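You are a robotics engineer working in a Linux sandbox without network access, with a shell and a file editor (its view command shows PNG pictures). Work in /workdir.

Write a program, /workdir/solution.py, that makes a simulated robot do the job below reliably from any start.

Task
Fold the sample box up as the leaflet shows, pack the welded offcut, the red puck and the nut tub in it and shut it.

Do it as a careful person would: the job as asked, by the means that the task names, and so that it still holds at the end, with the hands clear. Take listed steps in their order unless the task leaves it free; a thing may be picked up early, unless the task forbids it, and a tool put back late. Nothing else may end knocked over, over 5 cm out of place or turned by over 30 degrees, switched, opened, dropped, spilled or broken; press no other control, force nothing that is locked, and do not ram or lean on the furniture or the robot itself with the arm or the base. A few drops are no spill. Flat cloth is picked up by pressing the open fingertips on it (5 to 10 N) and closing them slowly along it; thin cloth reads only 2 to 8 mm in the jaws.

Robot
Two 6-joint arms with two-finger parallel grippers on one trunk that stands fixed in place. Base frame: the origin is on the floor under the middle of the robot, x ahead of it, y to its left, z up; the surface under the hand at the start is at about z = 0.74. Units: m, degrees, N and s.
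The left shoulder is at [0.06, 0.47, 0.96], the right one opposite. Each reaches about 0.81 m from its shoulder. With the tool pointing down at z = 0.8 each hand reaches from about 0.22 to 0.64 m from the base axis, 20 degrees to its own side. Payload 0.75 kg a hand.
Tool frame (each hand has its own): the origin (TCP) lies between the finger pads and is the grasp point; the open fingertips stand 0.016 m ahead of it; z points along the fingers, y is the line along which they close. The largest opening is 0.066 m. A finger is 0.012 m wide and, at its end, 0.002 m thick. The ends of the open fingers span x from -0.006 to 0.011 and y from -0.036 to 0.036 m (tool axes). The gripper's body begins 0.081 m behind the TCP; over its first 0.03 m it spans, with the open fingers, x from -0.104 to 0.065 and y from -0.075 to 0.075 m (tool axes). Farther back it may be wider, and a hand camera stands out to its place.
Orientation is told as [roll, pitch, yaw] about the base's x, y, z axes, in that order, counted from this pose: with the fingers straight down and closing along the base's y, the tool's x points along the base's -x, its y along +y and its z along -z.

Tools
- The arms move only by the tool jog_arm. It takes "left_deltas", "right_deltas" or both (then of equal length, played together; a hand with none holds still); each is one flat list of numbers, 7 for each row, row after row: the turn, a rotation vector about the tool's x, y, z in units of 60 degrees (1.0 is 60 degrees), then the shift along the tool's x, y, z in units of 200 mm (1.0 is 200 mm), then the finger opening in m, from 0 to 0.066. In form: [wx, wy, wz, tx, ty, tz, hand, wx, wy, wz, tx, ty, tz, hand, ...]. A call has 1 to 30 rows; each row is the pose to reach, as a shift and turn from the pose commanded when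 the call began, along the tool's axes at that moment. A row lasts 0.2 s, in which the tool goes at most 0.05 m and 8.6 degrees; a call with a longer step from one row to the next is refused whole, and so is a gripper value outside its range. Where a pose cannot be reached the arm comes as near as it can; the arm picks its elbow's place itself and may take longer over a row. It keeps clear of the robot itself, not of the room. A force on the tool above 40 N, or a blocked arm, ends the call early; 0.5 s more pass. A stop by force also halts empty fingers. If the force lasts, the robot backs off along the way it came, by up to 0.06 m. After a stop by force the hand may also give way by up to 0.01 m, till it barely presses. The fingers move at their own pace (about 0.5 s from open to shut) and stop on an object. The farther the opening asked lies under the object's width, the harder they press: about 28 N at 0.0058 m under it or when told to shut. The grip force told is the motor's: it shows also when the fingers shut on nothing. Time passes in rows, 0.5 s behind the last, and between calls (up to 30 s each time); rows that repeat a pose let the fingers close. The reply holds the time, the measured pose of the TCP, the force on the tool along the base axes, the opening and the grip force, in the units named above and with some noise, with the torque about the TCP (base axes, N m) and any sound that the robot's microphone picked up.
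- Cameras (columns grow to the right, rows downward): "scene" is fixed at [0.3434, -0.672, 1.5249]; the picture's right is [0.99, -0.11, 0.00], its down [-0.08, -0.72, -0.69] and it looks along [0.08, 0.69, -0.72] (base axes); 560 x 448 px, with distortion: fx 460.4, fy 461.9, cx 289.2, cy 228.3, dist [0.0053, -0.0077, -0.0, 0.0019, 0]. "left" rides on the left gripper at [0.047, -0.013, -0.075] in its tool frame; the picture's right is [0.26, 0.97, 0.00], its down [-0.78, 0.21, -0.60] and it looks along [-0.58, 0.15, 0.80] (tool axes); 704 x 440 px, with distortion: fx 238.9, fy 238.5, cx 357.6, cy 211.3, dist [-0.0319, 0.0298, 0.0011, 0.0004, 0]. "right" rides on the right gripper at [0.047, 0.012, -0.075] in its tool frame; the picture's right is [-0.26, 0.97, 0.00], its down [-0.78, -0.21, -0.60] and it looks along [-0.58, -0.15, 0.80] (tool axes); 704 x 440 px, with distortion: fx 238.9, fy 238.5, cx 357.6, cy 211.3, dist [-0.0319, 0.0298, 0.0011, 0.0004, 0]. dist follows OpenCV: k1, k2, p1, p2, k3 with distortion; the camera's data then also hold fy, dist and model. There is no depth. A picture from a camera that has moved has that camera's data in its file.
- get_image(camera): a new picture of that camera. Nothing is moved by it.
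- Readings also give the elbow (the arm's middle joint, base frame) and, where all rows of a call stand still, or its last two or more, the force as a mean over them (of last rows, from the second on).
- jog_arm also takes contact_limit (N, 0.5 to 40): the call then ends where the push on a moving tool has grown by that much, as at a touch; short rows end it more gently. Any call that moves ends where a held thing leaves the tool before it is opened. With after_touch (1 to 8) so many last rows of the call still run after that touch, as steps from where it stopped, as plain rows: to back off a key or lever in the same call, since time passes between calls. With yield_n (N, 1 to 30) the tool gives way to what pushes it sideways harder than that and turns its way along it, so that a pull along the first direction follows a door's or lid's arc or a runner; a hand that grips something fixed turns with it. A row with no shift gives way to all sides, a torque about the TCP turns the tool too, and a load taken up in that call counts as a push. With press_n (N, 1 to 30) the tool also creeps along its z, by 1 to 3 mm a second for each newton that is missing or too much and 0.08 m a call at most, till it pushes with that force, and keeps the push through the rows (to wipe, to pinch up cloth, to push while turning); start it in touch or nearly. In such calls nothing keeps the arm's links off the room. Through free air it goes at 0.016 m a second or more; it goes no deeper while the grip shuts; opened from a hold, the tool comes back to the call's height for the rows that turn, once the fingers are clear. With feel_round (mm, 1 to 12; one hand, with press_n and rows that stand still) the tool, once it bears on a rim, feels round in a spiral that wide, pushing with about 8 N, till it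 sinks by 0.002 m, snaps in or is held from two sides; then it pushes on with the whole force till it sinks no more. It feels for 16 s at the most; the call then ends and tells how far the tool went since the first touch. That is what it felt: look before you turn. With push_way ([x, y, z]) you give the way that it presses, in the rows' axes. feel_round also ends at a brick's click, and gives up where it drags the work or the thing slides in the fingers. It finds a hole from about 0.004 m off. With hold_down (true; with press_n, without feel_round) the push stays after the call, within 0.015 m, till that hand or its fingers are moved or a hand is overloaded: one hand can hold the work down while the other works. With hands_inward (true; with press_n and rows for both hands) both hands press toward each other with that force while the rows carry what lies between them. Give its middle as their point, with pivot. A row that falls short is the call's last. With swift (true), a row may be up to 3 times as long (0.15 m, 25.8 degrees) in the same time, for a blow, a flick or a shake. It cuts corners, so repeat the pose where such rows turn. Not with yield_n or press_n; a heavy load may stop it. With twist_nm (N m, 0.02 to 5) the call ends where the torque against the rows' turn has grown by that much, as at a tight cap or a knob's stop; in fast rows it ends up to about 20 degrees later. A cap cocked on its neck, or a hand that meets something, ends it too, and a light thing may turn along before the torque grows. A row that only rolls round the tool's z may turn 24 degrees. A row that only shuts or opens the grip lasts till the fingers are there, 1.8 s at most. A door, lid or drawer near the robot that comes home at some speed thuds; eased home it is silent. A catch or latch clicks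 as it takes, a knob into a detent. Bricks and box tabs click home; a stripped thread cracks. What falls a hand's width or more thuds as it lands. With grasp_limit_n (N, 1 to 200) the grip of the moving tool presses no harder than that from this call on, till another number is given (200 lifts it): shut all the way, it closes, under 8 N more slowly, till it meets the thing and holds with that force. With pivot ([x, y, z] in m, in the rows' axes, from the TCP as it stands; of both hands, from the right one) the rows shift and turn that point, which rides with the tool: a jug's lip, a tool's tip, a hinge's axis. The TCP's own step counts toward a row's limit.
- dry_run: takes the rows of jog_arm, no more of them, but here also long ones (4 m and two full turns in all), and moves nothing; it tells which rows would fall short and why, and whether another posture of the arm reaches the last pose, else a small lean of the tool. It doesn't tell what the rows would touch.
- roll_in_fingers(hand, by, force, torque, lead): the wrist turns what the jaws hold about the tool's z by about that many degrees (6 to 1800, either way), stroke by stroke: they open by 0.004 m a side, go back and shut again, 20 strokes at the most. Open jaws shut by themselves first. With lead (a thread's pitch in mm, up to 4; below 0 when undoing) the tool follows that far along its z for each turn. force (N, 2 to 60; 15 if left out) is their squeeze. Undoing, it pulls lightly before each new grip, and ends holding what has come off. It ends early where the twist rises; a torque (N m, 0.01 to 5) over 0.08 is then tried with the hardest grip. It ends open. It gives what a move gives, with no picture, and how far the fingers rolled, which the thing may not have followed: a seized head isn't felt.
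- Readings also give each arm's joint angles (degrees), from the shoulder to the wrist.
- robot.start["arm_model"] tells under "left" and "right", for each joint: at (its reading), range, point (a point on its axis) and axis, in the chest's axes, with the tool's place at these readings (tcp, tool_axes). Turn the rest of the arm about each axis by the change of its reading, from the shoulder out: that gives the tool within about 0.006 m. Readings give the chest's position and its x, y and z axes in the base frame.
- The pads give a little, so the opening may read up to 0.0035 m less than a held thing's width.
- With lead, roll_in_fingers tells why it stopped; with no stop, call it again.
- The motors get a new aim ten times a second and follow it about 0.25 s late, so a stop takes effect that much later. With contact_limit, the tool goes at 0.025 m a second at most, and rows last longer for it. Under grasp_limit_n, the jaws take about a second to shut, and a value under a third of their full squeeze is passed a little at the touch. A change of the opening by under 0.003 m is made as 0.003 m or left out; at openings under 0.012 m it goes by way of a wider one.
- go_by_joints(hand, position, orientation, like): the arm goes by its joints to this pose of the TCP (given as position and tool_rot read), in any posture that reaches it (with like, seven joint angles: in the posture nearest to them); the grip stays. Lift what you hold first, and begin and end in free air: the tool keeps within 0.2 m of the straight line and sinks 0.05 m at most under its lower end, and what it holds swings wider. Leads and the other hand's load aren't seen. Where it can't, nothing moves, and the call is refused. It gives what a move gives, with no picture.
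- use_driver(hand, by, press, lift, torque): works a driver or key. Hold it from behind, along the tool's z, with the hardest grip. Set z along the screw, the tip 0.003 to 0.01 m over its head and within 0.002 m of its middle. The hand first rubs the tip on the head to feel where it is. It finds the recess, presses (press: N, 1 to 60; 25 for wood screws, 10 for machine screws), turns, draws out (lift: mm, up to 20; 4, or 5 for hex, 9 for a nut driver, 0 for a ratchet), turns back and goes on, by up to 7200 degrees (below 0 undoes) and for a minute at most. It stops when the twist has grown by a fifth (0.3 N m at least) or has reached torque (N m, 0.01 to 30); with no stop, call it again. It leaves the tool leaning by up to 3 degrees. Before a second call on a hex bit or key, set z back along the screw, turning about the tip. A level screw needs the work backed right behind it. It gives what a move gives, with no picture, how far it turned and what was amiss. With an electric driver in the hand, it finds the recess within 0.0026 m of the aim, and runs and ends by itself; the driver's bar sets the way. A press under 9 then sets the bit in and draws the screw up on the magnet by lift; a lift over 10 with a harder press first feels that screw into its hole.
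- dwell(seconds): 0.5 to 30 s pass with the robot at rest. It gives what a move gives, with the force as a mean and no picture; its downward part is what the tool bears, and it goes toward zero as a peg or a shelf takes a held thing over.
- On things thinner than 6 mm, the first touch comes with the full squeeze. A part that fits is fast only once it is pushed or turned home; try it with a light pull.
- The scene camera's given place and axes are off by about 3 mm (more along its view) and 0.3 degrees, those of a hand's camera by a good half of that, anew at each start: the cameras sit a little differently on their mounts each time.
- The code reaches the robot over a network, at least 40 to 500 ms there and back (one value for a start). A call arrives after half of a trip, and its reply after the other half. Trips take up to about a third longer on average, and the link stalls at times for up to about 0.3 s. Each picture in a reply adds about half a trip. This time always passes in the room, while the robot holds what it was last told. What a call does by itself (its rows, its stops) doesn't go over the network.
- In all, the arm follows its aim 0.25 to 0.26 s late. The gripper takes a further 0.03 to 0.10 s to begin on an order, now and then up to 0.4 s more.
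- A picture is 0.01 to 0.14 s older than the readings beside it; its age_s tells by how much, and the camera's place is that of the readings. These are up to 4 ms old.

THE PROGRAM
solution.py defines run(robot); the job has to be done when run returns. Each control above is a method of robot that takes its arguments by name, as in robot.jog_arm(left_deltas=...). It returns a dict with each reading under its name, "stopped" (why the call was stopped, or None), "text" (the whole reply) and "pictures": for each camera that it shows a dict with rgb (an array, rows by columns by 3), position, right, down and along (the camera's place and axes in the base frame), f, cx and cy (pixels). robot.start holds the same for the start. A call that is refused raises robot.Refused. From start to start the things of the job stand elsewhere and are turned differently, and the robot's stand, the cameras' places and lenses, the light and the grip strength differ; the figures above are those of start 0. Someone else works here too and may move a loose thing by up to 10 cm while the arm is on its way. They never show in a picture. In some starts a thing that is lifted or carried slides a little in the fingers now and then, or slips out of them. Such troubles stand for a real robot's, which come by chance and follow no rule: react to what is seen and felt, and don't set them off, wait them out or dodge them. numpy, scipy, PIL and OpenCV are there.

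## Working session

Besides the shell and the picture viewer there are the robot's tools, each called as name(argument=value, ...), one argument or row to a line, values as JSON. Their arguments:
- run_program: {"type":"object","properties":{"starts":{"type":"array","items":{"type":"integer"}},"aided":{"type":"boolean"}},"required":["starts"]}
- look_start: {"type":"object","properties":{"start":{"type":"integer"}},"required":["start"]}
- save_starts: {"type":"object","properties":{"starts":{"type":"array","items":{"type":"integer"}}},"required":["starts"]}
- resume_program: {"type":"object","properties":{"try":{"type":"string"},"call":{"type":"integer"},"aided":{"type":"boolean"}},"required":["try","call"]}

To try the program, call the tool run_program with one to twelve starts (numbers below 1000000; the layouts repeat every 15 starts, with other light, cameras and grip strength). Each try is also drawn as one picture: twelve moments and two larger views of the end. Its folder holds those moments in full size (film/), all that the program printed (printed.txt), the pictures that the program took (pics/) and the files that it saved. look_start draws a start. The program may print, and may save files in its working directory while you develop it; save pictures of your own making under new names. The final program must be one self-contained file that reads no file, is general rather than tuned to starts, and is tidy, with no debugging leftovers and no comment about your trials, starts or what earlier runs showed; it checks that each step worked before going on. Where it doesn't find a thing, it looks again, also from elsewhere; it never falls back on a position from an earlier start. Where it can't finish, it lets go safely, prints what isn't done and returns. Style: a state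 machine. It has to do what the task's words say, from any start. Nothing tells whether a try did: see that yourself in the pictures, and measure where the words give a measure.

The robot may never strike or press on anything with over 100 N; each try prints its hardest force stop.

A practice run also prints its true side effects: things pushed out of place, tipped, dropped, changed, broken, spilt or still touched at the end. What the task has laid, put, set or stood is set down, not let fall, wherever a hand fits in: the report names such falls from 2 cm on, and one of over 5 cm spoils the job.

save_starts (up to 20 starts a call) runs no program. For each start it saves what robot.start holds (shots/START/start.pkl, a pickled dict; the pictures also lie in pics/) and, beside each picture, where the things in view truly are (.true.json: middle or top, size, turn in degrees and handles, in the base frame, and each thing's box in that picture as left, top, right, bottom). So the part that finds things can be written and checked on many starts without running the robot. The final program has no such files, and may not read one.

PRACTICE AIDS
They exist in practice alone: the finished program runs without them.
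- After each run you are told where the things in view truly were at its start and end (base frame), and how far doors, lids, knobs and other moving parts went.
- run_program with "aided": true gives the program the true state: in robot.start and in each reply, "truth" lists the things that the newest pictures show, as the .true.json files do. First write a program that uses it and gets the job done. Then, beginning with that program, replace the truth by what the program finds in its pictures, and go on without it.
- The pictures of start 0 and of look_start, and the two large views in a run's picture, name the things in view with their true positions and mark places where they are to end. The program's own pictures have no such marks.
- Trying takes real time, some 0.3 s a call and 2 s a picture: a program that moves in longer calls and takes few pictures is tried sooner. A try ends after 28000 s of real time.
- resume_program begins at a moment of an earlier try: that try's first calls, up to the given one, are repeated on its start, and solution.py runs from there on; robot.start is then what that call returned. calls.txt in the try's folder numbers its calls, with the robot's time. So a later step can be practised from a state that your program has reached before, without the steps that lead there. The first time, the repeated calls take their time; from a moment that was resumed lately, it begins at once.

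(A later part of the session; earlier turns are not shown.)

```bash
cd /workdir; cat dev/job.py
```

```text
from lid import *

# ---------------------------------------------------------------- the job

# Where each step has the box lie (x, y, heading) when its lid points to the left; else they are mirrored.
HOMES = {'far side': (405, -45, 28), 'near side': (416, -29, -13), 'far ear': (400, 0, 12), 'front': (410, -20, -15),
         'roll': (415, 12, 8), 'back ears': (410, 0, 0), 'flap': (405, -40, 25), 'back': (410, -25, -8), 'lid': (410, -20, -22)}
# Where the offcut goes in the box, and the two places for the round things.
OFFCUT_SEAT, ROUND_SEATS = (-43, -8), ((6, 23), (46, -7))
# Hands' places (x, y to their own side, z) and backward pitches from which the table is looked over.
LOOKOUTS = (((290, 170, 1090), (5, -18)), ((320, 300, 1060), (5, -18)), ((340, 115, 1010), (0, -22)))
MOST_SETBACKS = 6
SETBACKS = Trouble, ValueError, cv2.error   # the last two are raised where a fit breaks down on a poor picture


class Job(Packer):
    """The state machine. Each state does what is still missing of its part and returns the next state."""

    def __init__(self, robot):
        super().__init__(robot)
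        self.near = self.far = 0       # the sides of the box toward the robot and away from it
        self.creased = set()           # the creases that have been broken
        self.interrupted = None        # the state to go back to after a recovery

    def run(self):
        state = 'survey'
        while state:
            self.enter(state)  # dev
            try:
                following = getattr(self, state)()
                self.setbacks *= state == 'recover'
            except SETBACKS as trouble:
                print(f'{state}: {trouble}')
                self.setbacks += 1
                if state != 'recover':
                    self.interrupted = state
                following = 'recover' if self.setbacks <= MOST_SETBACKS else 'give_up'
            state = following

    def home(self, step):
        x, y, angle = HOMES[step]
        return vec(x, y, angle) if self.near < 0 else vec(x, -y, 180 - angle)

    # ---- looking round

    def overview(self, place, pitches):
        views = []
        for pitch in pitches:
            self.travel({hand: Aim(vec(*place) * [1, np.sign(SHOULDER[hand][1]), 1], rot(Y * pitch) @ FINGERS_DOWN, OPEN) for hand in HANDS})
            views += [self.view(hand) for hand in HANDS]
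        self.park(*HANDS)
        return [self.view('scene')] + views

    def find_everything(self):
        """Look the table over, from more places if need be, until the box and all items are found."""
        views, box_found, missing = [], False, self.items
        for place, pitches in LOOKOUTS:
            views += self.overview(place, pitches)
            box_found = box_found or self.find_box(views[-5:])
            if box_found:
                self.table = self.table or Table(views)
                missing = self.find_items(views, missing)
                if not missing:
                    break
        if not box_found:
            raise Trouble('the box is not to be seen')
        for item in missing:
            item.pose = None
        self.take_stock()
        self.report_items()  # dev
        return views

    def survey(self):
        self.find_everything()
        self.near = -1 if cos(self.belief.x[5]) > 0 else 1
        self.far = -self.near
        self.report('survey', None, True)  # dev
        return 'clear_table'

    def recover(self):
        self.withdraw()
        if self.table:
            self.belief.doubt(5)
            self.find_creases(self.find_everything()[:5])
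            self.report('recovered', None, True)  # dev
        if self.near:
            self.clear_table()
        return self.interrupted

    def give_up(self):
        with contextlib.suppress(*SETBACKS):
            self.withdraw()
        print(f'Not done: {self.interrupted.replace("_", " ")}, and what follows it.')

    # ---- making room

    def work_area(self):
        """Points of the card at all places where the blank is going to lie."""
        points = []
        for place in [*self.slide_path(self.home('far side')), *map(self.home, HOMES)]:
            with self.imagining(place):
                points.append(self.card_points()[::2])
        return np.concatenate(points)

    def move_aside(self, item, area):
        """Set an item down on the nearest spot that is well out of the way and within easy reach."""
        self.take_stock(but=item)
        start = self.whereabouts(item)
        spots = [spot for spot in block(range(300, 620, 20), range(-460, 461, 20), [TABLE])
                 if min(stretch(hand, spot, FINGERS_DOWN) for hand in HANDS) < 560 and np.linalg.norm(spot - start[:3]) > 40]
        for spot in sorted(spots, key=lambda spot: np.linalg.norm(spot - start[:3])):
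            goal = vec(*spot, start[3])
            if self.table.is_free(spot, 45) and gap_between(item.spheres(goal), area) > 28 and gap_between(item.spheres(goal), self.surroundings) > 35:
                options = self.with_routes(item, self.plan_transfer(item, goal, range(0, 360, 45)))
                if options and options[0][0] > 6:
                    self.transfer(item, self.choose(options, f'move the {item.name}'))
                    break
        self.take_stock()

    def clear_table(self):
        area = self.work_area()
        for item in self.items:
            if item.pose is not None and gap_between(item.spheres(item.pose), area) < 10:
                self.move_aside(item, area)
        return 'raise_handle'

    # ---- folding

    def raise_handle(self):
        """Fold an ear up, by which the flat blank can be moved."""
        if not self.handles():
            ears = [(end, side) for side in (self.near, self.far) for end in ('front ear', 'back ear')]
            options = [(room, cost + 40 * rank, ear) for rank, ear in enumerate(ears) for room, cost, _ in self.plan_straddle(ear)]
            self.straddle(self.choose(options, 'fold an ear'), 140, 60, None)
        return 'raise_sides'

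    def crease(self, name, angle, home):
        if name not in self.creased and self.angle(name) < 20:
            self.bend(name, angle + 3 * min(self.setbacks, 3), home)
        self.creased.add(name)

    def fold_up(self, name, goal, enough, home):
        """Fold a broken crease until it stays; if it does not come up, it will be broken again."""
        if self.angle(name) < enough:
            self.creased.discard(name)
            self.straddle(name, goal, enough, home)
            self.creased.add(name)

    def raise_sides(self):
        for side, home in ((self.far, self.home('far side')), (self.near, self.home('near side'))):
            wall = 'side', side
            if self.angle(wall) >= 64:
                continue
            if not {('front ear', -side), ('side', -side)} & set(self.handles()):
                self.straddle(('front ear', -side), 140, 60, home)
            self.crease(wall, 51, home)
            self.crease(('wing', side), 53, home)
            for ear in (('front ear', side), ('back ear', side)):
                if self.angle(ear) > 25:
                    self.fold_up(wall, 90, 38, home)
                    self.turn_ear(ear, -45, home)
            self.fold_up(wall, 150, 67, home)
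        return 'fold_front_ears'

    def fold_ear(self, ear, end, enough, home):
        for _ in range(3):
            if self.angle(ear) >= enough:
                return
            self.turn_ear(ear, end, home)
        if self.angle(ear) < enough:
            raise Trouble(f'the {kind(ear)} does not stay in')

    def fold_front_ears(self):
        self.fold_ear(('front ear', self.near), 150, 62, self.home('near side'))
        self.fold_ear(('front ear', self.far), 150, 62, self.home('far ear'))
        self.clicks = 0
        return 'roll_front_wall'

    def roll_front_wall(self):
        if self.clicks < 2:
            self.crease('front', 52, self.home('front'))
            self.roll_front(self.near, self.home('roll'))
        return 'fold_back_ears'

    def fold_back_ears(self):
        for side in (self.near, self.far):
            self.fold_ear(('back ear', side), 180, 72, self.home('back ears'))
        return 'fold_lid_flaps'

    def fold_lid_flaps(self):
        for name, goal, enough, home in ((('wing', self.near), 176, 86, 'back ears'), (('wing', self.far), 176, 86, 'flap'), ('flap', 98, 52, 'flap')):
            self.crease(name, 45 if name == 'flap' else 53, self.home(home))
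            self.fold_up(name, goal, enough, self.home(home))
        return 'raise_back_wall'

    def raise_back_wall(self):
        if self.angle('back') < 14:
            self.bend('back', 60, self.home('back'))
        if self.angle('back') < 33:
            self.raise_back(self.prepare(self.plan_lid, self.home('lid'), 'raise the back wall'))
        return 'pack'

    # ---- packing and shutting

    def seatings(self):
        """The ways to arrange the items in the box that leave those in it where they are."""
        for mirror, order in itertools.product((1, -1), (1, -1)):
            seats = [vec(x * mirror, y, CARD, 0) for x, y in (OFFCUT_SEAT, *ROUND_SEATS[::order])]
            yield sum(np.linalg.norm((item.seat - seat)[:2]) for item, seat in zip(self.items, seats) if item.seat is not None), seats

    def is_packed(self, item):
        """Whether an item lies in the box, clear of where the wings, the flap and the back wall go. Setbacks make it less strict."""
        if item.seat is None:
            return False
        points = posed(np.concatenate(item.solids), item.seat)
        return (abs(points[:, :2] - (0, 3.5)) < vec(77, 50) + self.setbacks).all()

    def plan_seat_item(self, item, seat):
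        self.take_stock(but=item)
        return ranked(self.plan_transfer(item, self.in_box(seat), (0, 180, 15, -15, 165, 195) if item.round else (0, 180)))

    def plan_packing(self):
        """The arrangements of the items; one that needs an item to be set down on the way has next to no room."""
        least = min(misfit for misfit, _ in self.seatings())
        for misfit, seats in self.seatings():
            if misfit <= least + 1:
                bests = [(self.plan_seat_item(item, seat) or [(1, 50)])[0] for item, seat in zip(self.items, seats)
                         if not self.is_packed(item) and self.whereabouts(item) is not None]
                self.take_stock()
                yield min((best[0] for best in bests), default=30), sum(best[1] for best in bests) / 3, seats

    def pack_item(self, item, seat):
        options = self.with_routes(item, self.plan_seat_item(item, seat))
        if not options:
            self.move_aside(item, self.card_points())
            options = self.with_routes(item, self.plan_seat_item(item, seat))
        self.transfer(item, self.choose(options, f'pack the {item.name}'))
        self.take_stock()
        self.report_items()  # dev

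    def pack(self):
        if not all(map(self.is_packed, self.items)):
            seats = self.prepare(self.plan_packing, self.home('lid'), 'pack the box')
            for item, seat in zip(self.items, seats):
                if self.whereabouts(item) is None:
                    raise Trouble(f'the {item.name} is not to be seen')
                for _ in range(2):
                    if not self.is_packed(item):
                        self.pack_item(item, seat)
                if not self.is_packed(item):
                    raise Trouble(f'the {item.name} does not lie well')
        return 'shut'

    def is_shut(self):
        return self.angle('back') > 80 and self.angle('back') + self.angle('lid') > 173

    def shut(self):
        if not self.is_shut():
            self.shut_lid(*self.prepare(self.plan_lid, self.home('lid'), 'shut the lid'))
        self.park(*HANDS)
        self.call('dwell', seconds=3)
        found = self.find_box(self.overview(*LOOKOUTS[0]))
        self.report('final', None, True)  # dev
        if not (found and self.is_shut()):
            raise Trouble('the lid has not stayed shut')
        print('The box is folded, packed and shut.')


def run(robot):
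    Job(robot).run()
```

```bash
cd /workdir/dev; (time python3 mock.py 0 1 2 3 4 5 6 7 > /tmp/m1.txt 2>&1) 2>/tmp/t1.txt & (cd /workdir/dev; python3 mock.py 8 9 10 11 12 13 14 > /tmp/m2.txt 2>&1); wait; cut -c1-400 /tmp/m1.txt /tmp/m2.txt; cat /tmp/t1.txt
```

```text
0 edge [268, 279] leaf 730    route heights [14, 14, 14, 14, 14, 14, 14]
[405 45 152] bend_side 14;[405 40 155] fold_flap 13;[410 20 202] pack_box 13;   route heights [14, 14, 14, 14, 14, 14, 50, 50, 50, 50, 50, 50, 50, 50, 50, 50, 50, 50, 50, 50, 50, 50]
   route heights [14, 14, 14, 14, 14, 14, 14, 14, 14, 14, 50, 50, 50, 50, 50, 50, 50, 50, 50, 50, 50, 50, 50, 50]
[410 20 202] pack_nuttub 13;   route heights [14, 14, 14, 14, 14, 14, 14, 14, 14, 50, 50, 50, 50, 50, 50]
The box is folded, packed and shut.
   t=1217 n=452 cpu=22
1 edge [364, 221] leaf 420    route heights [14, 14, 14, 14, 14, 14, 14, 14, 14, 14]
   route heights [14, 14, 14, 14, 14, 14, 14, 14, 14, 14, 14, 14, 14, 14, 14, 14, 14, 14, 14, 14, 14]
[441 147 34] foldanear 10;[441 147 34] fold_frontear 10;[405 -40 25] fold_flap 13;[410 -20 -22] pack_box 14;[410 -20 -22] pack_weldedoffcut 14;   route heights [14, 14, 14, 14, 50, 50, 50, 50, 50, 50, 50]
   route heights [14, 14, 50, 50, 50, 50, 50, 50, 50, 50]
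   route heights [14, 14, 14, 14, 14, 14, 14, 14, 14, 14, 14, 14, 50, 50, 50, 50, 50, 50, 50, 50, 50, 50, 50]
The box is folded, packed and shut.
   t=1243 n=461 cpu=24
2 edge [217, 215] leaf 620    route heights [14, 14, 14, 14, 14]
[405 45 152] bend_side 14;[405 40 155] fold_flap 13;[410 20 202] pack_box 12;   route heights [14, 14, 14, 50, 50, 50, 50, 50, 50, 50, 50, 50, 50, 50, 50, 50, 50, 50, 50, 50, 50, 50, 50]
   route heights [14, 14, 14, 14, 14, 14, 14, 14, 50, 50, 50, 50, 50, 50, 50, 50, 50, 50, 50, 50, 50, 50]
[410 20 202] pack_nuttub 12;   route heights [14, 14, 14, 14, 14, 14, 14, 14, 14, 14, 50, 50, 50, 50, 50, 50]
The box is folded, packed and shut.
   t=1194 n=449 cpu=24
3 edge [225, 225] leaf 645 [378 -15 -14] foldanear 4;[378 -15 -14] fold_frontear 4;[405 -45 28] bend_side 14;[405 -40 25] fold_flap 13;[410 -20 -22] pack_box 14;[410 -20 -22] pack_weldedoffcut 14;   route heights [14, 14, 14, 14, 14, 14, 14, 14, 55, 55, 55, 55, 55, 55, 55]
   route heights [14, 14, 14, 14, 14, 14, 14, 55, 55, 55, 55, 55, 55, 55, 55, 55, 55]
   route heights [14, 14, 14, 14, 14, 50, 50, 50, 50, 50, 50, 50, 50, 50, 50, 50, 50, 50, 50, 50, 50, 50]
The box is folded, packed and shut.
   t=1195 n=440 cpu=25
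4 edge [330, 330] leaf 690 [405 45 152] bend_side 14; carry 9;[425 0 180] turn_backear 11;[405 40 155] fold_flap 11;[410 20 202] pack_box 13;   route heights [14, 14, 14, 14, 14, 14, 170, 170, 170, 170, 170, 170, 170, 170, 170, 170, 170, 170]
   route heights [14, 14, 14, 14, 14, 14, 14, 170, 170, 170, 170, 170, 170, 170, 170, 170, 170, 170, 170, 170]
[410 20 202] pack_nuttub 13;   route heights [14, 14, 14, 14, 14, 14, 14, 50, 50, 50, 50, 50, 50]
The box is folded, packed and shut.
   t=1208 n=445 cpu=27
5 edge [280, 280] leaf 640    route heights [14, 14, 14, 14, 14]
[405 -45 28] bend_side 14;[405 -40 25] fold_flap 13;[410 -20 -22] pack_box 14;[410 -20 -22] pack_weldedoffcut 14;   route heights [14, 14, 14, 14, 14, 14, 50, 50, 50, 50, 50, 50]
   route heights [14, 14, 14, 14, 14, 14, 14, 14, 14, 14, 14, 55, 55, 55, 55, 55, 55]
   route heights [14, 14, 14, 14, 14, 14, 14, 14, 50, 50, 50, 50, 50, 50, 50, 50, 50, 50, 50, 50, 50, 50]
The box is folded, packed and shut.
   t=1214 n=451 cpu=34
6 edge [285, 287] leaf 695 [405 -45 28] bend_side 14;[405 -40 25] fold_flap 13;[410 -20 -22] pack_box 14;[410 -20 -22] pack_weldedoffcut 14;   route heights [14, 14, 14, 14, 14, 55, 55, 55, 55, 55, 55, 55]
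   route heights [14, 14, 14, 14, 14, 14, 14, 14, 14, 14, 50, 50, 50, 50, 50, 50, 50, 50]
   route heights [14, 14, 14, 14, 14, 14, 14, 14, 14, 50, 50, 50, 50, 50, 50, 50, 50, 50, 50, 50, 50, 50, 50]
The box is folded, packed and shut.
   t=1181 n=439 cpu=35
7 edge [281, 280] leaf 615    route heights [14, 14, 14, 14, 14]
[460 15 -164] foldanear 10;[460 15 -164] fold_frontear 10;[405 45 -208] bend_side 14;[405 40 -205] fold_flap 13;[410 20 -158] pack_box 13;   route heights [14, 50, 50, 50, 50, 50, 50, 50, 50, 50, 50, 50, 50, 50, 50, 50, 50, 50, 50, 50, 50, 50, 50, 50]
   route heights [14, 14, 14, 14, 14, 14, 14, 14, 50, 50, 50, 50, 50, 50, 50, 50, 50, 50, 50, 50, 50, 50]
[410 20 -158] pack_nuttub 13;   route heights [14, 14, 14, 14, 14, 14, 14, 14, 14, 14, 50, 50, 50, 50, 50, 50]
The box is folded, packed and shut.
   t=1204 n=449 cpu=34
8 edge [214, 218] leaf 625    route heights [14, 14, 14, 14, 14, 14, 14]
[405 45 -208] bend_side 14;[405 40 -205] fold_flap 13;[410 20 -158] pack_box 13;   route heights [14, 14, 14, 14, 14, 50, 50, 50, 50, 50, 50, 50, 50, 50, 50, 50, 50, 50, 50, 50]
   route heights [14, 14, 14, 14, 14, 14, 14, 14, 50, 50, 50, 50, 50, 50, 50, 50, 50, 50, 50, 50, 50, 50, 50, 50, 50, 50, 50]
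[410 20 -158] pack_nuttub 13;   route heights [14, 14, 14, 14, 14, 14, 14, 14, 50, 50, 50, 50, 50, 50]
The box is folded, packed and shut.
   t=1219 n=452 cpu=23
9 edge [280, 283] leaf 590    route heights [14, 14, 14, 14, 14, 14]
[453 92 -162] foldanear 5;[453 92 -162] fold_frontear 5;[405 45 -208] bend_side 14;[405 40 -205] fold_flap 13;[410 20 -158] pack_box 12;   route heights [14, 14, 14, 14, 50, 50, 50, 50, 50, 50, 50, 50, 50, 50, 50, 50, 50, 50, 50, 50]
   route heights [14, 14, 14, 14, 14, 14, 14, 14, 14, 14, 14, 14, 14, 14, 50, 50, 50, 50, 50, 50, 50, 50, 50, 50, 50, 50, 50, 50]
[410 20 -158] pack_nuttub 12;   route heights [14, 14, 14, 14, 14, 14, 14, 14, 14, 14, 50, 50, 50, 50, 50, 50]
The box is folded, packed and shut.
   t=1192 n=448 cpu=22
10 edge [235, 235] leaf 615    route heights [14, 14, 14, 14, 14, 14]
[405 45 -208] bend_side 14;[405 40 -205] fold_flap 13;[410 20 -158] pack_box 13;   route heights [14, 14, 14, 50, 50, 50, 50, 50, 50, 50, 50, 50, 50, 50, 50, 50, 50, 50, 50, 50]
   route heights [14, 14, 14, 14, 14, 14, 14, 14, 14, 14, 50, 50, 50, 50, 50, 50, 50, 50, 50, 50, 50, 50, 50, 50]
[410 20 -158] pack_nuttub 13;   route heights [14, 14, 14, 14, 14, 14, 14, 14, 14, 14, 50, 50, 50, 50, 50, 50]
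The box is folded, packed and shut.
   t=1195 n=449 cpu=24
11 edge [194, 193] leaf 615    route heights [14, 14, 14, 14, 14, 14]
[405 45 -208] bend_side 14;[405 40 -205] fold_flap 13;[410 20 -158] pack_box 12;   route heights [14, 14, 14, 14, 14, 14, 14, 14, 50, 50, 50, 50, 50, 50, 50, 50, 50, 50, 50, 50, 50, 50, 50, 50]
   route heights [14, 14, 14, 14, 14, 14, 14, 14, 14, 14, 14, 50, 50, 50, 50, 50, 50, 50, 50, 50, 50, 50, 50, 50, 50]
[410 20 -158] pack_nuttub 12;   route heights [14, 14, 14, 14, 14, 14, 14, 14, 14, 50, 50, 50, 50, 50, 50]
The box is folded, packed and shut.
   t=1204 n=448 cpu=25
12 edge [235, 236] leaf 670    route heights [14, 14, 14, 14, 14, 14]
[405 45 -208] bend_side 14;[405 40 -205] fold_flap 13;[410 20 -158] pack_box 13;   route heights [14, 14, 14, 14, 14, 14, 14, 14, 50, 50, 50, 50, 50, 50, 50, 50, 50, 50, 50, 50, 50]
   route heights [14, 14, 14, 14, 14, 14, 14, 14, 14, 14, 50, 50, 50, 50, 50, 50, 50, 50, 50, 50, 50, 50, 50, 50]
[410 20 -158] pack_nuttub 13;   route heights [14, 14, 14, 14, 14, 14, 14, 14, 14, 50, 50, 50, 50, 50, 50]
The box is folded, packed and shut.
   t=1211 n=451 cpu=24
13 edge [285, 285] leaf 685    route heights [14, 14, 14, 14, 14]
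[418 -5 -11] foldanear 9;[418 -5 -11] fold_frontear 9;[405 -45 28] bend_side 14;[405 -40 25] fold_flap 13;[410 -20 -22] pack_box 14;[410 -20 -22] pack_weldedoffcut 14;   route heights [14, 14, 14, 14, 14, 14, 14, 14, 55, 55, 55, 55, 55, 55]
   route heights [14, 14, 14, 14, 14, 14, 14, 55, 55, 55, 55, 55, 55]
   route heights [14, 14, 14, 14, 14, 14, 14, 14, 14, 50, 50, 50, 50, 50, 50, 50, 50, 50, 50, 50, 50, 50, 50]
The box is folded, packed and shut.
   t=1217 n=451 cpu=33
14 edge [275, 272] leaf 615 [405 -40 -19] foldanear 6;[405 -40 -19] fold_frontear 6;[405 -45 28] bend_side 14;[405 -40 25] fold_flap 13;[410 -20 -22] pack_box 14;[410 -20 -22] pack_weldedoffcut 14;   route heights [14, 14, 14, 14, 14, 14, 14, 55, 55, 55, 55, 55, 55]
   route heights [14, 14, 14, 14, 14, 14, 50, 50, 50, 50, 50, 50, 50, 50]
   route heights [14, 14, 14, 14, 14, 14, 14, 14, 50, 50, 50, 50, 50, 50, 50, 50, 50, 50, 50, 50, 50, 50]
The box is folded, packed and shut.
   t=1192 n=440 cpu=37

real	3m52.092s
user	3m45.208s
sys	0m0.196s
```

```bash
cd /workdir; cat dev/steps.py
```

```text
from sight import *

# ---------------------------------------------------------------- getting about, and moving the box

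PRESS = 19.0      # holds the card down whichever way the joints' friction acts
HOLD = 15.0       # holds a pinched wall down
GAPE = 58.0       # the opening with which the fingers go down over a wall
AMPLE = 12.0      # so much room to every limit is enough
NO_PUSH = np.zeros(3)
NOTHING = np.zeros((0, 4))


def surface_points(number, spacing=11):
    grid = np.mgrid[-121:121:spacing, -141:233:spacing].reshape(2, -1).T
    grid = grid[inside(PANELS[NAMES[number]].outline, grid)]
    return np.r_[np.c_[grid, np.full(len(grid), CARD / 2)], EDGE_POINT[EDGE_PANEL == number][::2]]


SURFACE = {name: surface_points(number) for number, name in enumerate(NAMES)}


def kind(name):
    return name if isinstance(name, str) else name[0]


def outward(name):
    """The way from a panel's crease to its far edge on the flat blank."""
    return np.cross(Z, PANELS[name].axis)


def depth(name):
    """How far a panel reaches from its crease."""
    return ((PANELS[name].outline - PANELS[name].pivot[:2]) @ outward(name)[:2]).max()


def crease_spots(name, beyond=0.0):
    """Places along a crease at which to work on it, so far beyond it."""
    places = {'side': (0, -35, 35), 'wing': (160, 145, 175), 'front ear': (98,), 'back ear': (101,)}.get(kind(name), (0, -40, 40))
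    along = abs(PANELS[name].axis) * (name[1] if 'ear' in kind(name) else 1)
    return [PANELS[name].pivot * [1, 1, 0] + along * place + outward(name) * beyond for place in places]


def parked(hand):
    side = np.sign(SHOULDER[hand][1])
    return Aim([330, side * 330, 980], rot(Z * -side * 30) @ FINGERS_DOWN, OPEN)


def carried(aim, before, after):
    """The aim that lies to the box after a change as it did before."""
    return Aim(after.to_world(before.to_box(aim.p)), after.axes @ before.axes.T @ aim.R, aim.opening, aim.push)


def leaning(hand, point, lean, swing=0.0):
    """Tool axes with the wrist leaned from over a point toward the shoulder, or `swing` beside that way."""
    way = point - SHOULDER[hand]
    return rot(Z * (atan2(way[1], way[0]) + swing)) @ rot(-Y * lean) @ FINGERS_DOWN


def swept(hand, aims):
    """The room that an arm takes on its way down to the first of some aims, through them, and up from the last."""
    return np.concatenate([arm_spheres(hand, aim) for aim in (aims[0].but(Z * 45), *aims, aims[-1].but(Z * 45))])


def ranked(options):
    """The options (room, cost, plan) that have room, the best mix of room and cost first."""
    return sorted((option for option in options if option[0] > 0), key=lambda option: option[1] - min(option[0], 30) - 2 * min(option[0], 10))


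def paired(first, second, plan):
    """The option that needs two others, one for each hand."""
    room = min(first[0], second[0], 30)
    return room, first[1] + second[1] + room - (min(first[0], 30) + min(second[0], 30)) / 2, plan


class Hands(Eyes):
    """Finds room for the hands, takes them from place to place, and lays the box where a step needs it."""

    def __init__(self, robot):
        super().__init__(robot)
        self.surroundings = NOTHING
        self.setbacks = 0      # in the present step; each makes the choice of how to do it more varied
        self.chance = np.random.default_rng(0)

    def angle(self, name):
        return self.belief.angle(name)

    def take_stock(self, but=None):
        """Note what there is to keep clear of, besides the box."""
        loose = [item.spheres(item.pose) for item in self.items if item.pose is not None and item is not but]
        self.surroundings = np.concatenate([self.table.obstacles, *loose])

    def card_points(self, angles=None, without=None):
        placed = place_panels({**self.belief.angles, **(angles or {})}, self.belief.origin, self.belief.axes)
        points = np.concatenate([SURFACE[name] @ R.T + t for name, (R, t) in placed.items() if without not in chain(name)])
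        return np.c_[points, np.full(len(points), CARD / 2)]

    def box_points(self, angles=None, without=None):
        """What stands up of the box or lies in it, as spheres."""
        points = self.card_points(angles, without)
        packed = [item.spheres(self.in_box(item.seat)) for item in self.items if item.seat is not None]
        return np.concatenate([points[points[:, 2] > TABLE + 12], *packed])

    def room(self, hand, aims, obstacles=NOTHING):
        """The least margin that some aims leave. Where a hand presses down, the table has to be
        under it; and between the aims, the forearm and the hand must not have to roll right round."""
        obstacles = np.r_[self.surroundings, obstacles]
        least, passed = np.inf, []
        for aim in aims:
            least = min(least, freedom(hand, aim, obstacles))
            if aim.push[2] < -8:
                least = min(least, 2 * (self.table.margin(aim.lowest_tip()) - 5))
            if least <= 0:
                return least
            passed.append(aim)
        return least if np.ptp([inverse(hand, aim.p, aim.R) for aim in passed], axis=0).max() < 200 else 0

    def choose(self, options, what):
        options = ranked((room, cost + self.chance.uniform(0, 8 * self.setbacks), plan) for room, cost, plan in options)
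        if not options:
            raise Trouble(f'no room to {what}')
        self.tell(what, *options[0])  # dev
        return options[0][2]

    # ---- through free air

    def way_round(self, hand, start, goal):
        """The aim half way between two others that keeps the arm clear of the other one."""
        middle = way_between(hand, start, goal, 1, 1)[1](0.5)
        obstacles = np.r_[self.surroundings, arm_spheres(other(hand), self.aim(other(hand)))]

        def gap(via):
            aims = [way_between(hand, *ends, 1, 1)[1](share) for ends in ((start, via), (goal, via)) for share in (0.3, 0.65, 1)]
            return min(15, *(gap_between(arm_spheres(hand, aim), obstacles) for aim in aims))
        back = unit((SHOULDER[hand] - middle.p) * [1, 1, 0])
        return max((within_reach(hand, middle.but(back * far + Z * high)) for far in (0, 50, 100) for high in (0, 50)), key=gap)

    def travel(self, goals):
        """Take the hands to the goals: up, across, and down."""
        height = self.card_points()[:, 2].max() + 45
        paths = {}
        for hand, goal in goals.items():
            up, over = (within_reach(hand, aim.but(Z * max(0, height - aim.lowest_tip()[2], TABLE + 60 - aim.lowest_tip()[2])))
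                        for aim in (self.aim(hand).but(push=NO_PUSH), goal))
            paths[hand] = [up, self.way_round(hand, up, over), over, goal]
        self.move(paths, step=32, turn=7, stay=1, free=True, grasp_limit_n=200)

    def park(self, *hands):
        goals = {hand: parked(hand) for hand in hands if np.linalg.norm(self.aim(hand).p - parked(hand).p) > 20}
        if goals:
            self.travel(goals)

    def approach(self, hand, aim, height):
        """Bring a hand over an aim and look; returns the aim, moved along with what the look has corrected."""
        before = self.belief.copy()
        self.travel({hand: within_reach(hand, aim.but(Z * height, push=NO_PUSH))})
        self.look(hand)
        return carried(aim, before, self.belief)

    def let_up(self, hand, lift=0.0):
        """Take a press off, and the fingers up by `lift`."""
        eased = self.aim(hand).but(push=NO_PUSH)
        self.move({hand: [eased, within_reach(hand, eased.but(Z * lift))]}, step=15, free=lift > 10, stay=1)

    def let_go(self, hand, opening=GAPE):
        self.move({hand: [self.aim(hand).but(opening=opening, push=NO_PUSH)]}, stay=2, grasp_limit_n=200)
        self.let_up(hand, 50)

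    def withdraw(self):
        """Let go of whatever the hands hold or press, and draw them back the way the fingers point."""
        self.move({hand: [self.aim(hand).but(opening=max(self.arms[hand].opening + 6, 26), push=NO_PUSH)] for hand in HANDS},
                  stay=2, grasp_limit_n=200)
        for hand in sorted(HANDS, key=lambda hand: -self.aim(hand).p[2]):
            aim = self.aim(hand)
            if aim.p[2] < TABLE + 200:
                self.move({hand: [within_reach(hand, aim.but(25 * Z - 35 * aim.R[:, 2]))]}, step=12, free=True)
            self.park(hand)

    # ---- pressing and pinching

    def plan_pin(self, hand, spots, obstacles):
        """The ways in which a hand's closed fingers can press on one of some spots of the flat card."""
        for spot, lean, swing, spin in itertools.product(spots, (0, 12, 22, 32, 42), (0, -25, 25, -50, 50), (0, -45, 45)):
            if lean or not swing:
                point = self.belief.to_world(spot + Z * CARD)
                aim = touch(point, leaning(hand, point, lean, swing) @ rot(Z * spin), 0, push=-Z * PRESS)
                yield self.room(hand, [aim, aim.but(Z * 45)], obstacles), 0.25 * lean + 0.05 * abs(swing) + 0.05 * abs(spin), aim

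    def press(self, hand, aim):
        aim = self.approach(hand, aim, 45)
        eased = aim.but(push=NO_PUSH)
        self.reach({hand: eased.but(Z * 7)}, within=2.5, step=15)
        self.move({hand: [eased, aim]}, step=4, stay=1)
        self.report('pressed', hand)  # dev

    def handles(self):
        """The raised side walls; or, while there is none, the raised ears."""
        return [name for name in HINGES if kind(name) == 'side' and self.angle(name) > 45] \
            or [name for name in HINGES if 'ear' in kind(name) and self.angle(name) > 55 and self.angle(PANELS[name].parent) < 20]

    def pinch_aims(self, name, upright=False):
        """The ways in which a hand can take a raised wall, ear or wing by its faces, each with its cost."""
        across = self.belief.axes @ outward(name)
        spots = [spot + X * name[1] * 4 for spot in crease_spots(name)] if 'ear' in kind(name) else crease_spots(name)
        rolls = (0,) if upright or self.angle('front') > 70 else (0, 12, 24)
        for spot, lean, roll, flip in itertools.product(spots, range(-50, 51, 10), rolls, (1, -1)):
            point = self.belief.to_world(spot + Z * 6 + outward(name) * 4 * sin(roll))
            yield 0.25 * abs(lean) + 0.5 * roll, touch(point, tool_axes(across, lean, roll, flip), 0)

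    def gaping(self, name, aim):
        """The open fingers before a pinch, set evenly about the panel however far that leans."""
        opened = aim.but(self.belief.axes @ outward(name) * depth(name) * cos(min(self.angle(name), 90)) / 2, GAPE, NO_PUSH)
        return opened.but(Z * (aim.fingertip() - opened.lowest_tip())[2])

    def descent(self, name, aim):
        return [self.gaping(name, aim).but(Z * height) for height in (0, 14, 28)]

    def pinch(self, hand, name, aim):
        before = self.belief.copy()
        self.reach({hand: self.approach(hand, self.gaping(name, aim), 50)}, within=2, step=15)
        self.move({hand: [carried(aim, before, self.belief)]}, step=6, stay=2)
        self.report('pinched', hand)  # dev
        if not 0.5 < self.arms[hand].opening < 9:
            raise Trouble('the fingers did not close on the card')

    def plan_hold(self, hand, wall, obstacles):
        return ranked((self.room(hand, [way.but(push=-Z * HOLD) for way in self.descent(wall, aim)], obstacles), cost, aim)
                      for cost, aim in self.pinch_aims(wall, upright=True))

    def hold(self, hand, wall, aim):
        """Hold a side wall upright, and the box down by it."""
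        self.pinch(hand, wall, aim)
        lower = self.aim(hand).but(-Z * 3)
        self.move({hand: [lower, lower.but(push=-Z * HOLD)]}, stay=1)
        self.belief.expect(wall, 89, 3)
        self.belief.loosen(3, 2)

    # ---- laying the box where a step has room

    @contextlib.contextmanager
    def imagining(self, place):
        real, self.belief = self.belief, self.belief.at(place)
        try:
            yield
        finally:
            self.belief = real

    def clearance(self, place):
        """How far the box at a place would be from touching anything, or from tipping off the table."""
        with self.imagining(place):
            points = self.card_points()
        return min(gap_between(points[::2], self.surroundings), self.table.margin(points.mean(0)) - 25)

    def slide_path(self, place):
        """Places on the way to another: shifting and turning together, or else one after the other."""
        along = np.linspace(0, 1, 7)
        early, late = np.minimum(2 * along, 1), np.maximum(2 * along - 1, 0)
        paths = [self.belief.x[PLACE] + np.c_[shift, shift, turn] * self.belief.way_to(place)
                 for shift, turn in ((along, along), (early, late), (late, early))]
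        return max(paths, key=lambda path: min(8, *map(self.clearance, path[1:-1])))

    def plan_carry(self, path):
        obstacles, later = self.box_points(), [self.belief.at(place) for place in path[:0:-2]]
        for handle, hand in itertools.product(self.handles(), HANDS):
            for cost, aim in self.pinch_aims(handle):
                room = self.room(hand, self.descent(handle, aim), obstacles)
                if room > 0:
                    yield min(room, self.room(hand, (carried(aim, self.belief, step) for step in later))), cost, (hand, handle, aim)

    def carry(self, place):
        """Slide the box by a handle to a place, or as far toward it as one grip allows. Returns whether there was a grip."""
        belief, path = self.belief, self.slide_path(place)
        for count in (7, 5, 3):
            options = ranked(self.plan_carry(path[:count]))
            if options and options[0][0] > 4:
                break
        if not options:
            return False
        hand, handle, aim = self.choose(options, 'move the box')
        self.park(other(hand))
        self.pinch(hand, handle, aim)
        aims = [carried(self.aim(hand), belief, belief.at(step)) for step in path[:count]]
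        self.move({hand: [aim.but(Z * 2) for aim in aims] + aims[-1:]}, step=12, turn=4, stay=1)
        belief.x[PLACE] = path[count - 1]
        belief.loosen(6, 4)
        self.let_go(hand)
        self.look(hand)
        self.report('carried', hand, True)  # dev
        return True

    def lies_at(self, place):
        way = self.belief.way_to(place)
        return np.linalg.norm(way[:2]) < 20 and abs(way[2]) < 7

    def find_place(self, plan, home):
        """The place nearest to a home at which a step has ample room, or else the one where it has the most."""
        def room_at(place):
            if self.clearance(place) < 2:
                return 0
            with self.imagining(place):
                return max((option[0] for option in ranked(plan())[:3]), default=0)
        offsets = sorted(itertools.product((0, 15, 30, 50, -15), (0, -25, 25), (0, -10, 10)), key=lambda way: np.linalg.norm(vec(*way) * [1, 1, 2.5]))
        tried = []
        for place in [home + offset for offset in offsets]:
            for spot in [self.belief.x[PLACE]] * bool(self.lies_at(place) and not any(self.lies_at(spot) for _, spot in tried)) + [place]:
< truncated lines 305-422 >
... push=NO_PUSH), path[-1].but(away * (OPEN - path[-1].opening) / 2 + Z * 2, OPEN, NO_PUSH)
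            over = fold.aim(belief, LEVEL, OPEN, 22, 0)
            self.move({hand: [eased, freed, freed.but(Z * 10), over]}, step=8, stay=1, free=True, grasp_limit_n=200)
            views = [self.view(hand)]
            beside = within_reach(hand, over.but(Z * 28 + belief.axes @ fold.outward * 50))
            beside = beside if self.room(hand, [beside]) > -10 else over.but(Z * 28)
            self.move({hand: [over.but(Z * 24), beside]}, stay=1, free=True)
            belief.loosen(3, 1.5)
            self.absorb(views + [self.view(hand)], name, np.arange(fold.start, max(spring_back(end), fold.start) + 14, 11))
            self.report('rest', None, True)  # dev
            if self.angle(name) >= enough:
                return
            self.move({hand: [over.but(Z * 24)]}, free=True)
            idle += self.angle(name) < fold.start + 4
            goal = min(goal + 5 * (end == goal), 176)
        raise Trouble(f'the {kind(name)} does not stay up')

    # ---- a fresh crease, with both hands

    def swing(self, aim, name, angles, share):
        """The aims that carry a pinched point round a crease, with the hand taking a share of the turn."""
        pivot, axis = self.belief.to_world(PANELS[name].pivot), self.belief.axes @ PANELS[name].axis
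        return [Aim(pivot + rot(axis * angle) @ (aim.p - pivot), rot(axis * angle * share) @ aim.R, aim.opening) for angle in angles]

    def swung_points(self, name, angle):
        pivot, axis = self.belief.to_world(PANELS[name].pivot), self.belief.axes @ PANELS[name].axis
        points = self.card_points(without=name)
        swung = pivot + (points[:, :3] - pivot) @ rot(axis * angle).T
        return np.r_[self.box_points(), np.c_[swung, points[:, 3]][swung[:, 2] > TABLE + 12]]

    def plan_bend(self, name, angle):
        lifted = name == 'back'
        spots = crease_spots(name, -45) + crease_spots(name, -57) if lifted else crease_spots(name, 7)
        flat, raised = self.box_points(), self.box_points({name: angle}) if lifted else self.swung_points(name, -angle)
        angles = np.linspace(0, angle if lifted else -angle, 9)
        handles = [('wing', 1), ('wing', -1)] if lifted else [handle for handle in self.handles() if name not in chain(handle)]
        for hand in HANDS:
            grips = []
            for handle in handles:
                share = 0.8 if name == 'flap' else 0.7 if kind(handle) == 'side' and name != 'front' else 1.0
                for cost, aim in self.pinch_aims(handle):
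                    room = self.room(hand, self.descent(handle, aim), flat)
                    if room > 0:
                        grips.append((min(room, self.room(hand, self.swing(aim, name, angles[4::4], share))), cost, (handle, aim, share)))
            for grip in ranked(grips)[:5:2]:
                handle, aim, share = grip[2]
                obstacles = np.r_[raised, swept(hand, self.swing(aim.but(opening=GAPE), name, angles[::2], share))]
                for pin in self.plan_pin(other(hand), spots, obstacles):
                    yield paired(grip, pin, (hand, handle, aim, angles, share, pin[2]))

    def bend(self, name, angle, home):
        """Break a crease: one hand pins the card on one side of it, and the other swings what is on its other side."""
        hand, handle, grip, angles, share, pin = self.prepare(lambda: self.plan_bend(name, angle), home, f'bend the {kind(name)}')
        belief, before = self.belief, self.belief.copy()
        self.park(other(hand))
        self.pinch(hand, handle, grip)
        belief.loosen(3, 2)
        belief.expect(handle, 88, 8)
        self.press(other(hand), carried(pin, before, belief))
        path = self.swing(self.aim(hand), name, angles, share)
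        self.move({hand: path}, step=12, turn=4, stay=1)
        self.report('swung', [hand, other(hand)])  # dev
        self.move({hand: path[:2:-1] if angles[-1] > 0 else path[::-1]}, step=15, stay=1)
        self.let_go(hand)
        self.let_up(other(hand), 50)
        belief.expect(handle, before.angle(handle), 4)
        belief.loosen(4, 2)
        belief.expect(name, spring_back(angle) if angles[-1] > 0 else 10, 8)
        self.look(other(hand), hand)
        self.report('bent', None, True)  # dev

    # ---- the ears

    def ear_path(self, hand, name, angles, lean, face):
        """The aims at which closed fingers touch an ear's outer (-1) or inner (1) face, with its wall upright."""
        def point(angle):
            R, t = place_panels({PANELS[name].parent: 90, name: angle}, self.belief.origin, self.belief.axes)[name]
            crease = PANELS[name].pivot[1]
            return R @ vec(name[1] * 116, crease + np.sign(crease) * 29, CARD / 2 + 10.5 * face) + t
        R = leaning(hand, point(70), lean)
        return [Aim.tip(point(angle) + R[:, 2] * 19, R, 0) for angle in angles]

    def plan_ear(self, name, start, end):
        """The other hand holds the ear's wall; or either side wall, once the double wall ties them together."""
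        wall, face = PANELS[name].parent, np.sign(start - end)
        obstacles, others = self.box_points({wall: 90}), self.box_points(without=wall)
        for hand in HANDS:
            paths = [(self.ear_path(hand, name, np.linspace(start, end, 4), lean, face), lean) for lean in range(0, 45, 6)]
            for push in ranked((self.room(hand, path, others), 0.5 * lean, (path, lean)) for path, lean in paths)[:3]:
                path, lean = push[2]
                for held in self.handles() if self.angle('front') > 70 else [wall]:
                    for hold in self.plan_hold(other(hand), held, np.r_[obstacles, swept(hand, path)]):
                        yield paired(push, hold, (hand, lean, held, hold[2]))

    def turn_ear(self, name, end, home):
        """Push an ear round with the side of the closed fingers."""
        belief, face = self.belief, 1 if end < self.angle(name) else -1
        start = self.angle(name) + 20 * face
        hand, lean, wall, hold = self.prepare(lambda: self.plan_ear(name, start, end), home, f'turn the {kind(name)}')
        rest = self.angle(wall)

        def path(*angles):
            return self.ear_path(hand, name, angles, lean, face)
        self.park(hand)
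        self.hold(other(hand), wall, hold)
        self.travel({hand: within_reach(hand, path(start)[0].but(Z * 40))})
        self.look(hand)
        self.reach({hand: path(start)[0]}, within=3, step=15)
        for part in np.array_split(np.linspace(start, end, 13)[1:], 3):
            self.shove({hand: path(*part)}, step=8)
        self.move({hand: path(end)}, stay=1)
        self.report('pushed', hand)  # dev
        back = path(end + 48 * face)[0]
        self.move({hand: [back, within_reach(hand, back.but(Z * 45))]}, step=12, free=True)
        self.let_go(other(hand))
        belief.expect(wall, max(rest, 48), 6)
        belief.loosen(3, 2)
        self.absorb([self.view(hand), self.view(other(hand))], name, np.arange(-20, 50, 14) if face > 0 else np.arange(10, 100, 14))
        self.report('ear', None, True)  # dev

    # ---- the double front wall

    def roll_path(self, side, flip, end_lean, front, top, inner):
        """The strokes that roll the front strip over from its angles at rest. One finger lifts it and leads it over the ears.
        The other pushes the wall on `side` upright, whose ear would be in the way, and then goes round to the front wall."""
        axes, near = self.belief.axes, max(16 - 0.2 * inner, 3)

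        def aim(spot, x, turn, roll, lean, opening):
            R = tool_axes(axes @ (X * side * cos(turn) - Y * sin(turn)), -side * lean, roll, flip)
            return touch(self.belief.to_world(spot[0] + X * side * x), R, opening, -flip, normal=axes @ spot[1])

        def both(angle, x, lean, second):
            spot = strip_point(91, max(angle, top), max(inner, 8), near)
            way = vec(*second) - spot[0] - X * x
            return aim(spot, x, atan2(-way[1], way[0]), atan2(-way[2], np.hypot(*way[:2])), lean, min(np.linalg.norm(way), OPEN))
        radius = near + 10 * (top + inner < 25)
        spots = [floor_point(98, 3), floor_point(73, 4)] if front < 25 else [strip_point(front - 20, top, inner, radius)]
        spots += [strip_point(angle, top, inner, radius) for angle in (20, 35, 50, 65, 80, 90) if angle > front - 5]
        lift = [aim(spot, 48, 0, 0, min(30, 22 + 2 * (len(spots) - 1 - k)), 0) for k, spot in enumerate(spots)]
        spread = [aim(strip_point(90, top, inner, (near + radius) / 2), 49, 0, 15, 14, 32), both(4, 50, 6, (104, -64, 27))]
        over = [both(*station) for station in (
            (4, 50, 8, (102, -40, 27)), (6, 32, 8, (82, -40, 27)), (20, 32, 8, (82, -38, 27)), (35, 32, 6, (85, -36, 27)),
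            (50, 33, 4, (86, -34, 27)), (65, 35, 2, (95, -32, 27)), (80, 37, 2, (100, -32, 26)), (93, 38, 4, (102, -32, 25)))]
        across = [aim(strip_point(90, 92, max(inner, 12), near + 2), x, turn, 10, 6 + (end_lean - 6) * turn / 90, opening)
                  for x, turn, opening in ((40, 30, OPEN), (42, 60, OPEN), (42, 90, OPEN), (42, 90, near + 18))]
        down = [aim(floor_point(beyond, height), 42, 90, roll, end_lean, opening) for beyond, height, roll, opening in (
            (-26, 27, 8, 32), (-25, 21, 5, 30), (-23, 16, 3, 27), (-23, 11, 0, 27), (-24, 4, 0, 28), (-3.5, 5, 0, 0))]
        return lift[0], [lift[k:k + 2] for k in range(1, len(lift), 2)] + [spread], [[aim] for aim in over + across], down

    def plan_roll(self, side, rests):
        for hand, flip, end_lean in itertools.product(HANDS, (1, -1), (10, 0, -10, -20, -30)):
            first, lift, over, down = self.roll_path(side, flip, end_lean, *rests)
            aims = sum(lift + over, [first]) + down
            roll = self.room(hand, aims), 0.2 * abs(end_lean)
            if roll[0] > 0:
                taken = np.r_[self.box_points({('side', -side): 90}), swept(hand, aims[::2])]
                for hold in self.plan_hold(other(hand), ('side', -side), taken)[:2]:
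                    yield paired(roll, hold, (hand, flip, end_lean, hold[2]))

    def roll_front(self, side, home):
        rests = [max(self.angle(name), 0) for name in ('front', 'top', 'inner')]
        hand, flip, end_lean, hold = self.prepare(lambda: self.plan_roll(side, rests), home, 'roll the front wall')

        def path():
            return self.roll_path(side, flip, end_lean, *rests)
        self.park(hand)
        self.hold(other(hand), ('side', -side), hold)
        self.travel({hand: within_reach(hand, path()[0].but(Z * 40, OPEN))})
        self.look(hand)
        self.reach({hand: path()[0]}, within=2, step=15)
        for stage, (top, inner) in enumerate(((max(rests[1], 6), max(rests[2], 5)), (92, max(rests[2], 14))), 1):
            for stroke in path()[stage]:
                self.shove({hand: stroke}, step=9)
                self.report('roll', hand)  # dev
            self.expect_wall(top, inner, 6, UPRIGHTS if stage > 1 else ('front', ('front ear', 1), ('front ear', -1)))
            self.belief.loosen(5, 2)
            with contextlib.suppress(Trouble):
                self.look(other(hand), hand)
            self.report('mid', None, True)  # dev
        self.show('front', 'top', 'inner')  # dev
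        self.pinch_wall(hand, *path()[3])
        self.seat_tabs(hand)
        self.let_go(other(hand))
        self.belief.loosen(3, 2)
        self.look(hand, other(hand))
        self.report('rolled', None, True)  # dev

    def pinch_wall(self, hand, *path):
        """Slide one finger down the inner wall to its foot, and pinch that toward the front wall."""
        *down, low, shut = path
        for aim in down:
            self.shove({hand: [aim]}, step=9)
            self.report('roll', hand)  # dev
        for wider in (0, 3, 6):
            wide = low.but(self.belief.axes[:, 1] * wider / 2, low.opening + wider)
            self.move({hand: [wide, wide.but(push=-Z * 9)]}, stay=1)
            self.report('roll: low', hand)  # dev
            self.move({hand: [wide]})
            self.move({hand: [shut]}, step=9, stay=1)
            self.report('roll: shut', hand)  # dev
            if self.arms[hand].opening < 12:
                return
        raise Trouble('the inner wall does not fold in')

    def expect_wall(self, top, inner, spread, upright=UPRIGHTS):
        for name in upright:
            self.belief.expect(name, 89, spread / 2)
        self.belief.expect('top', top, spread)
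        self.belief.expect('inner', inner, spread)

    def drag_down(self, hand):
        """Ease the pinch while the hand bears down, so that the fingers drag the inner wall's tabs into their slots."""
        pinched = self.aim(hand)
        for force in (10, 14, 18):
            self.move({hand: [pinched.but(push=-Z * force)]}, stay=1)
            self.show('front', 'top', 'inner')  # dev
            self.move({hand: [pinched.but(push=-Z * force)]}, stay=5, grasp_limit_n=2)
            self.show('front', 'top', 'inner')  # dev
            if self.clicks >= 2:
                break
            self.move({hand: [pinched.but(opening=13), pinched.but(Z * 7, 13)]}, step=4, stay=1, grasp_limit_n=200)
            self.move({hand: [pinched.but(Z * 7)]}, stay=2)
            self.show('front', 'top', 'inner')  # dev
        self.move({hand: [pinched.but(opening=opening) for opening in (12, 12, 15, 15, 19, 24, 30)]}, grasp_limit_n=200)
        self.let_up(hand, 55)

    def plan_seating(self, hand):
        """The ways to press on the double wall with the breadth of the fingertips across it."""
        obstacles = arm_spheres(other(hand), self.aim(other(hand)))
        for x, lean, roll, flip in itertools.product((0, -25, 25, -45, 45), (0, -8, 8), range(-30, 31, 10), (1, -1)):
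            aim = touch(self.belief.to_world(vec(x, -54, 42)), tool_axes(self.belief.axes[:, 0], lean, roll, flip), 0, push=-Z * HOLD)
            yield self.room(hand, [aim, aim.but(Z * 30)], obstacles), 0.5 * abs(lean) + 0.2 * abs(roll) + 0.05 * abs(x), aim

    def press_down(self, hand):
        """Press on the top of the double wall until its tabs click into their slots."""
        self.expect_wall(72, 106, 3)
        self.belief.loosen(3, 2)
        self.look(hand)
        self.press(hand, self.choose(self.plan_seating(hand), 'press the tabs in'))
        for force in (20, 26, 31):
            self.show('front', 'top', 'inner')  # dev
            if self.clicks < 2:
                self.move({hand: [self.aim(hand).but(push=-Z * force)]}, stay=2)
        self.let_up(hand, 45)

    def seat_tabs(self, hand):
        self.drag_down(hand)
        if self.clicks < 2:
            self.press_down(hand)
        if self.clicks < 2:
            raise Trouble('the tabs have not clicked in')
        self.expect_wall(82, 97, 0.6)
        self.belief.locked = (*UPRIGHTS, 'top', 'inner')
```

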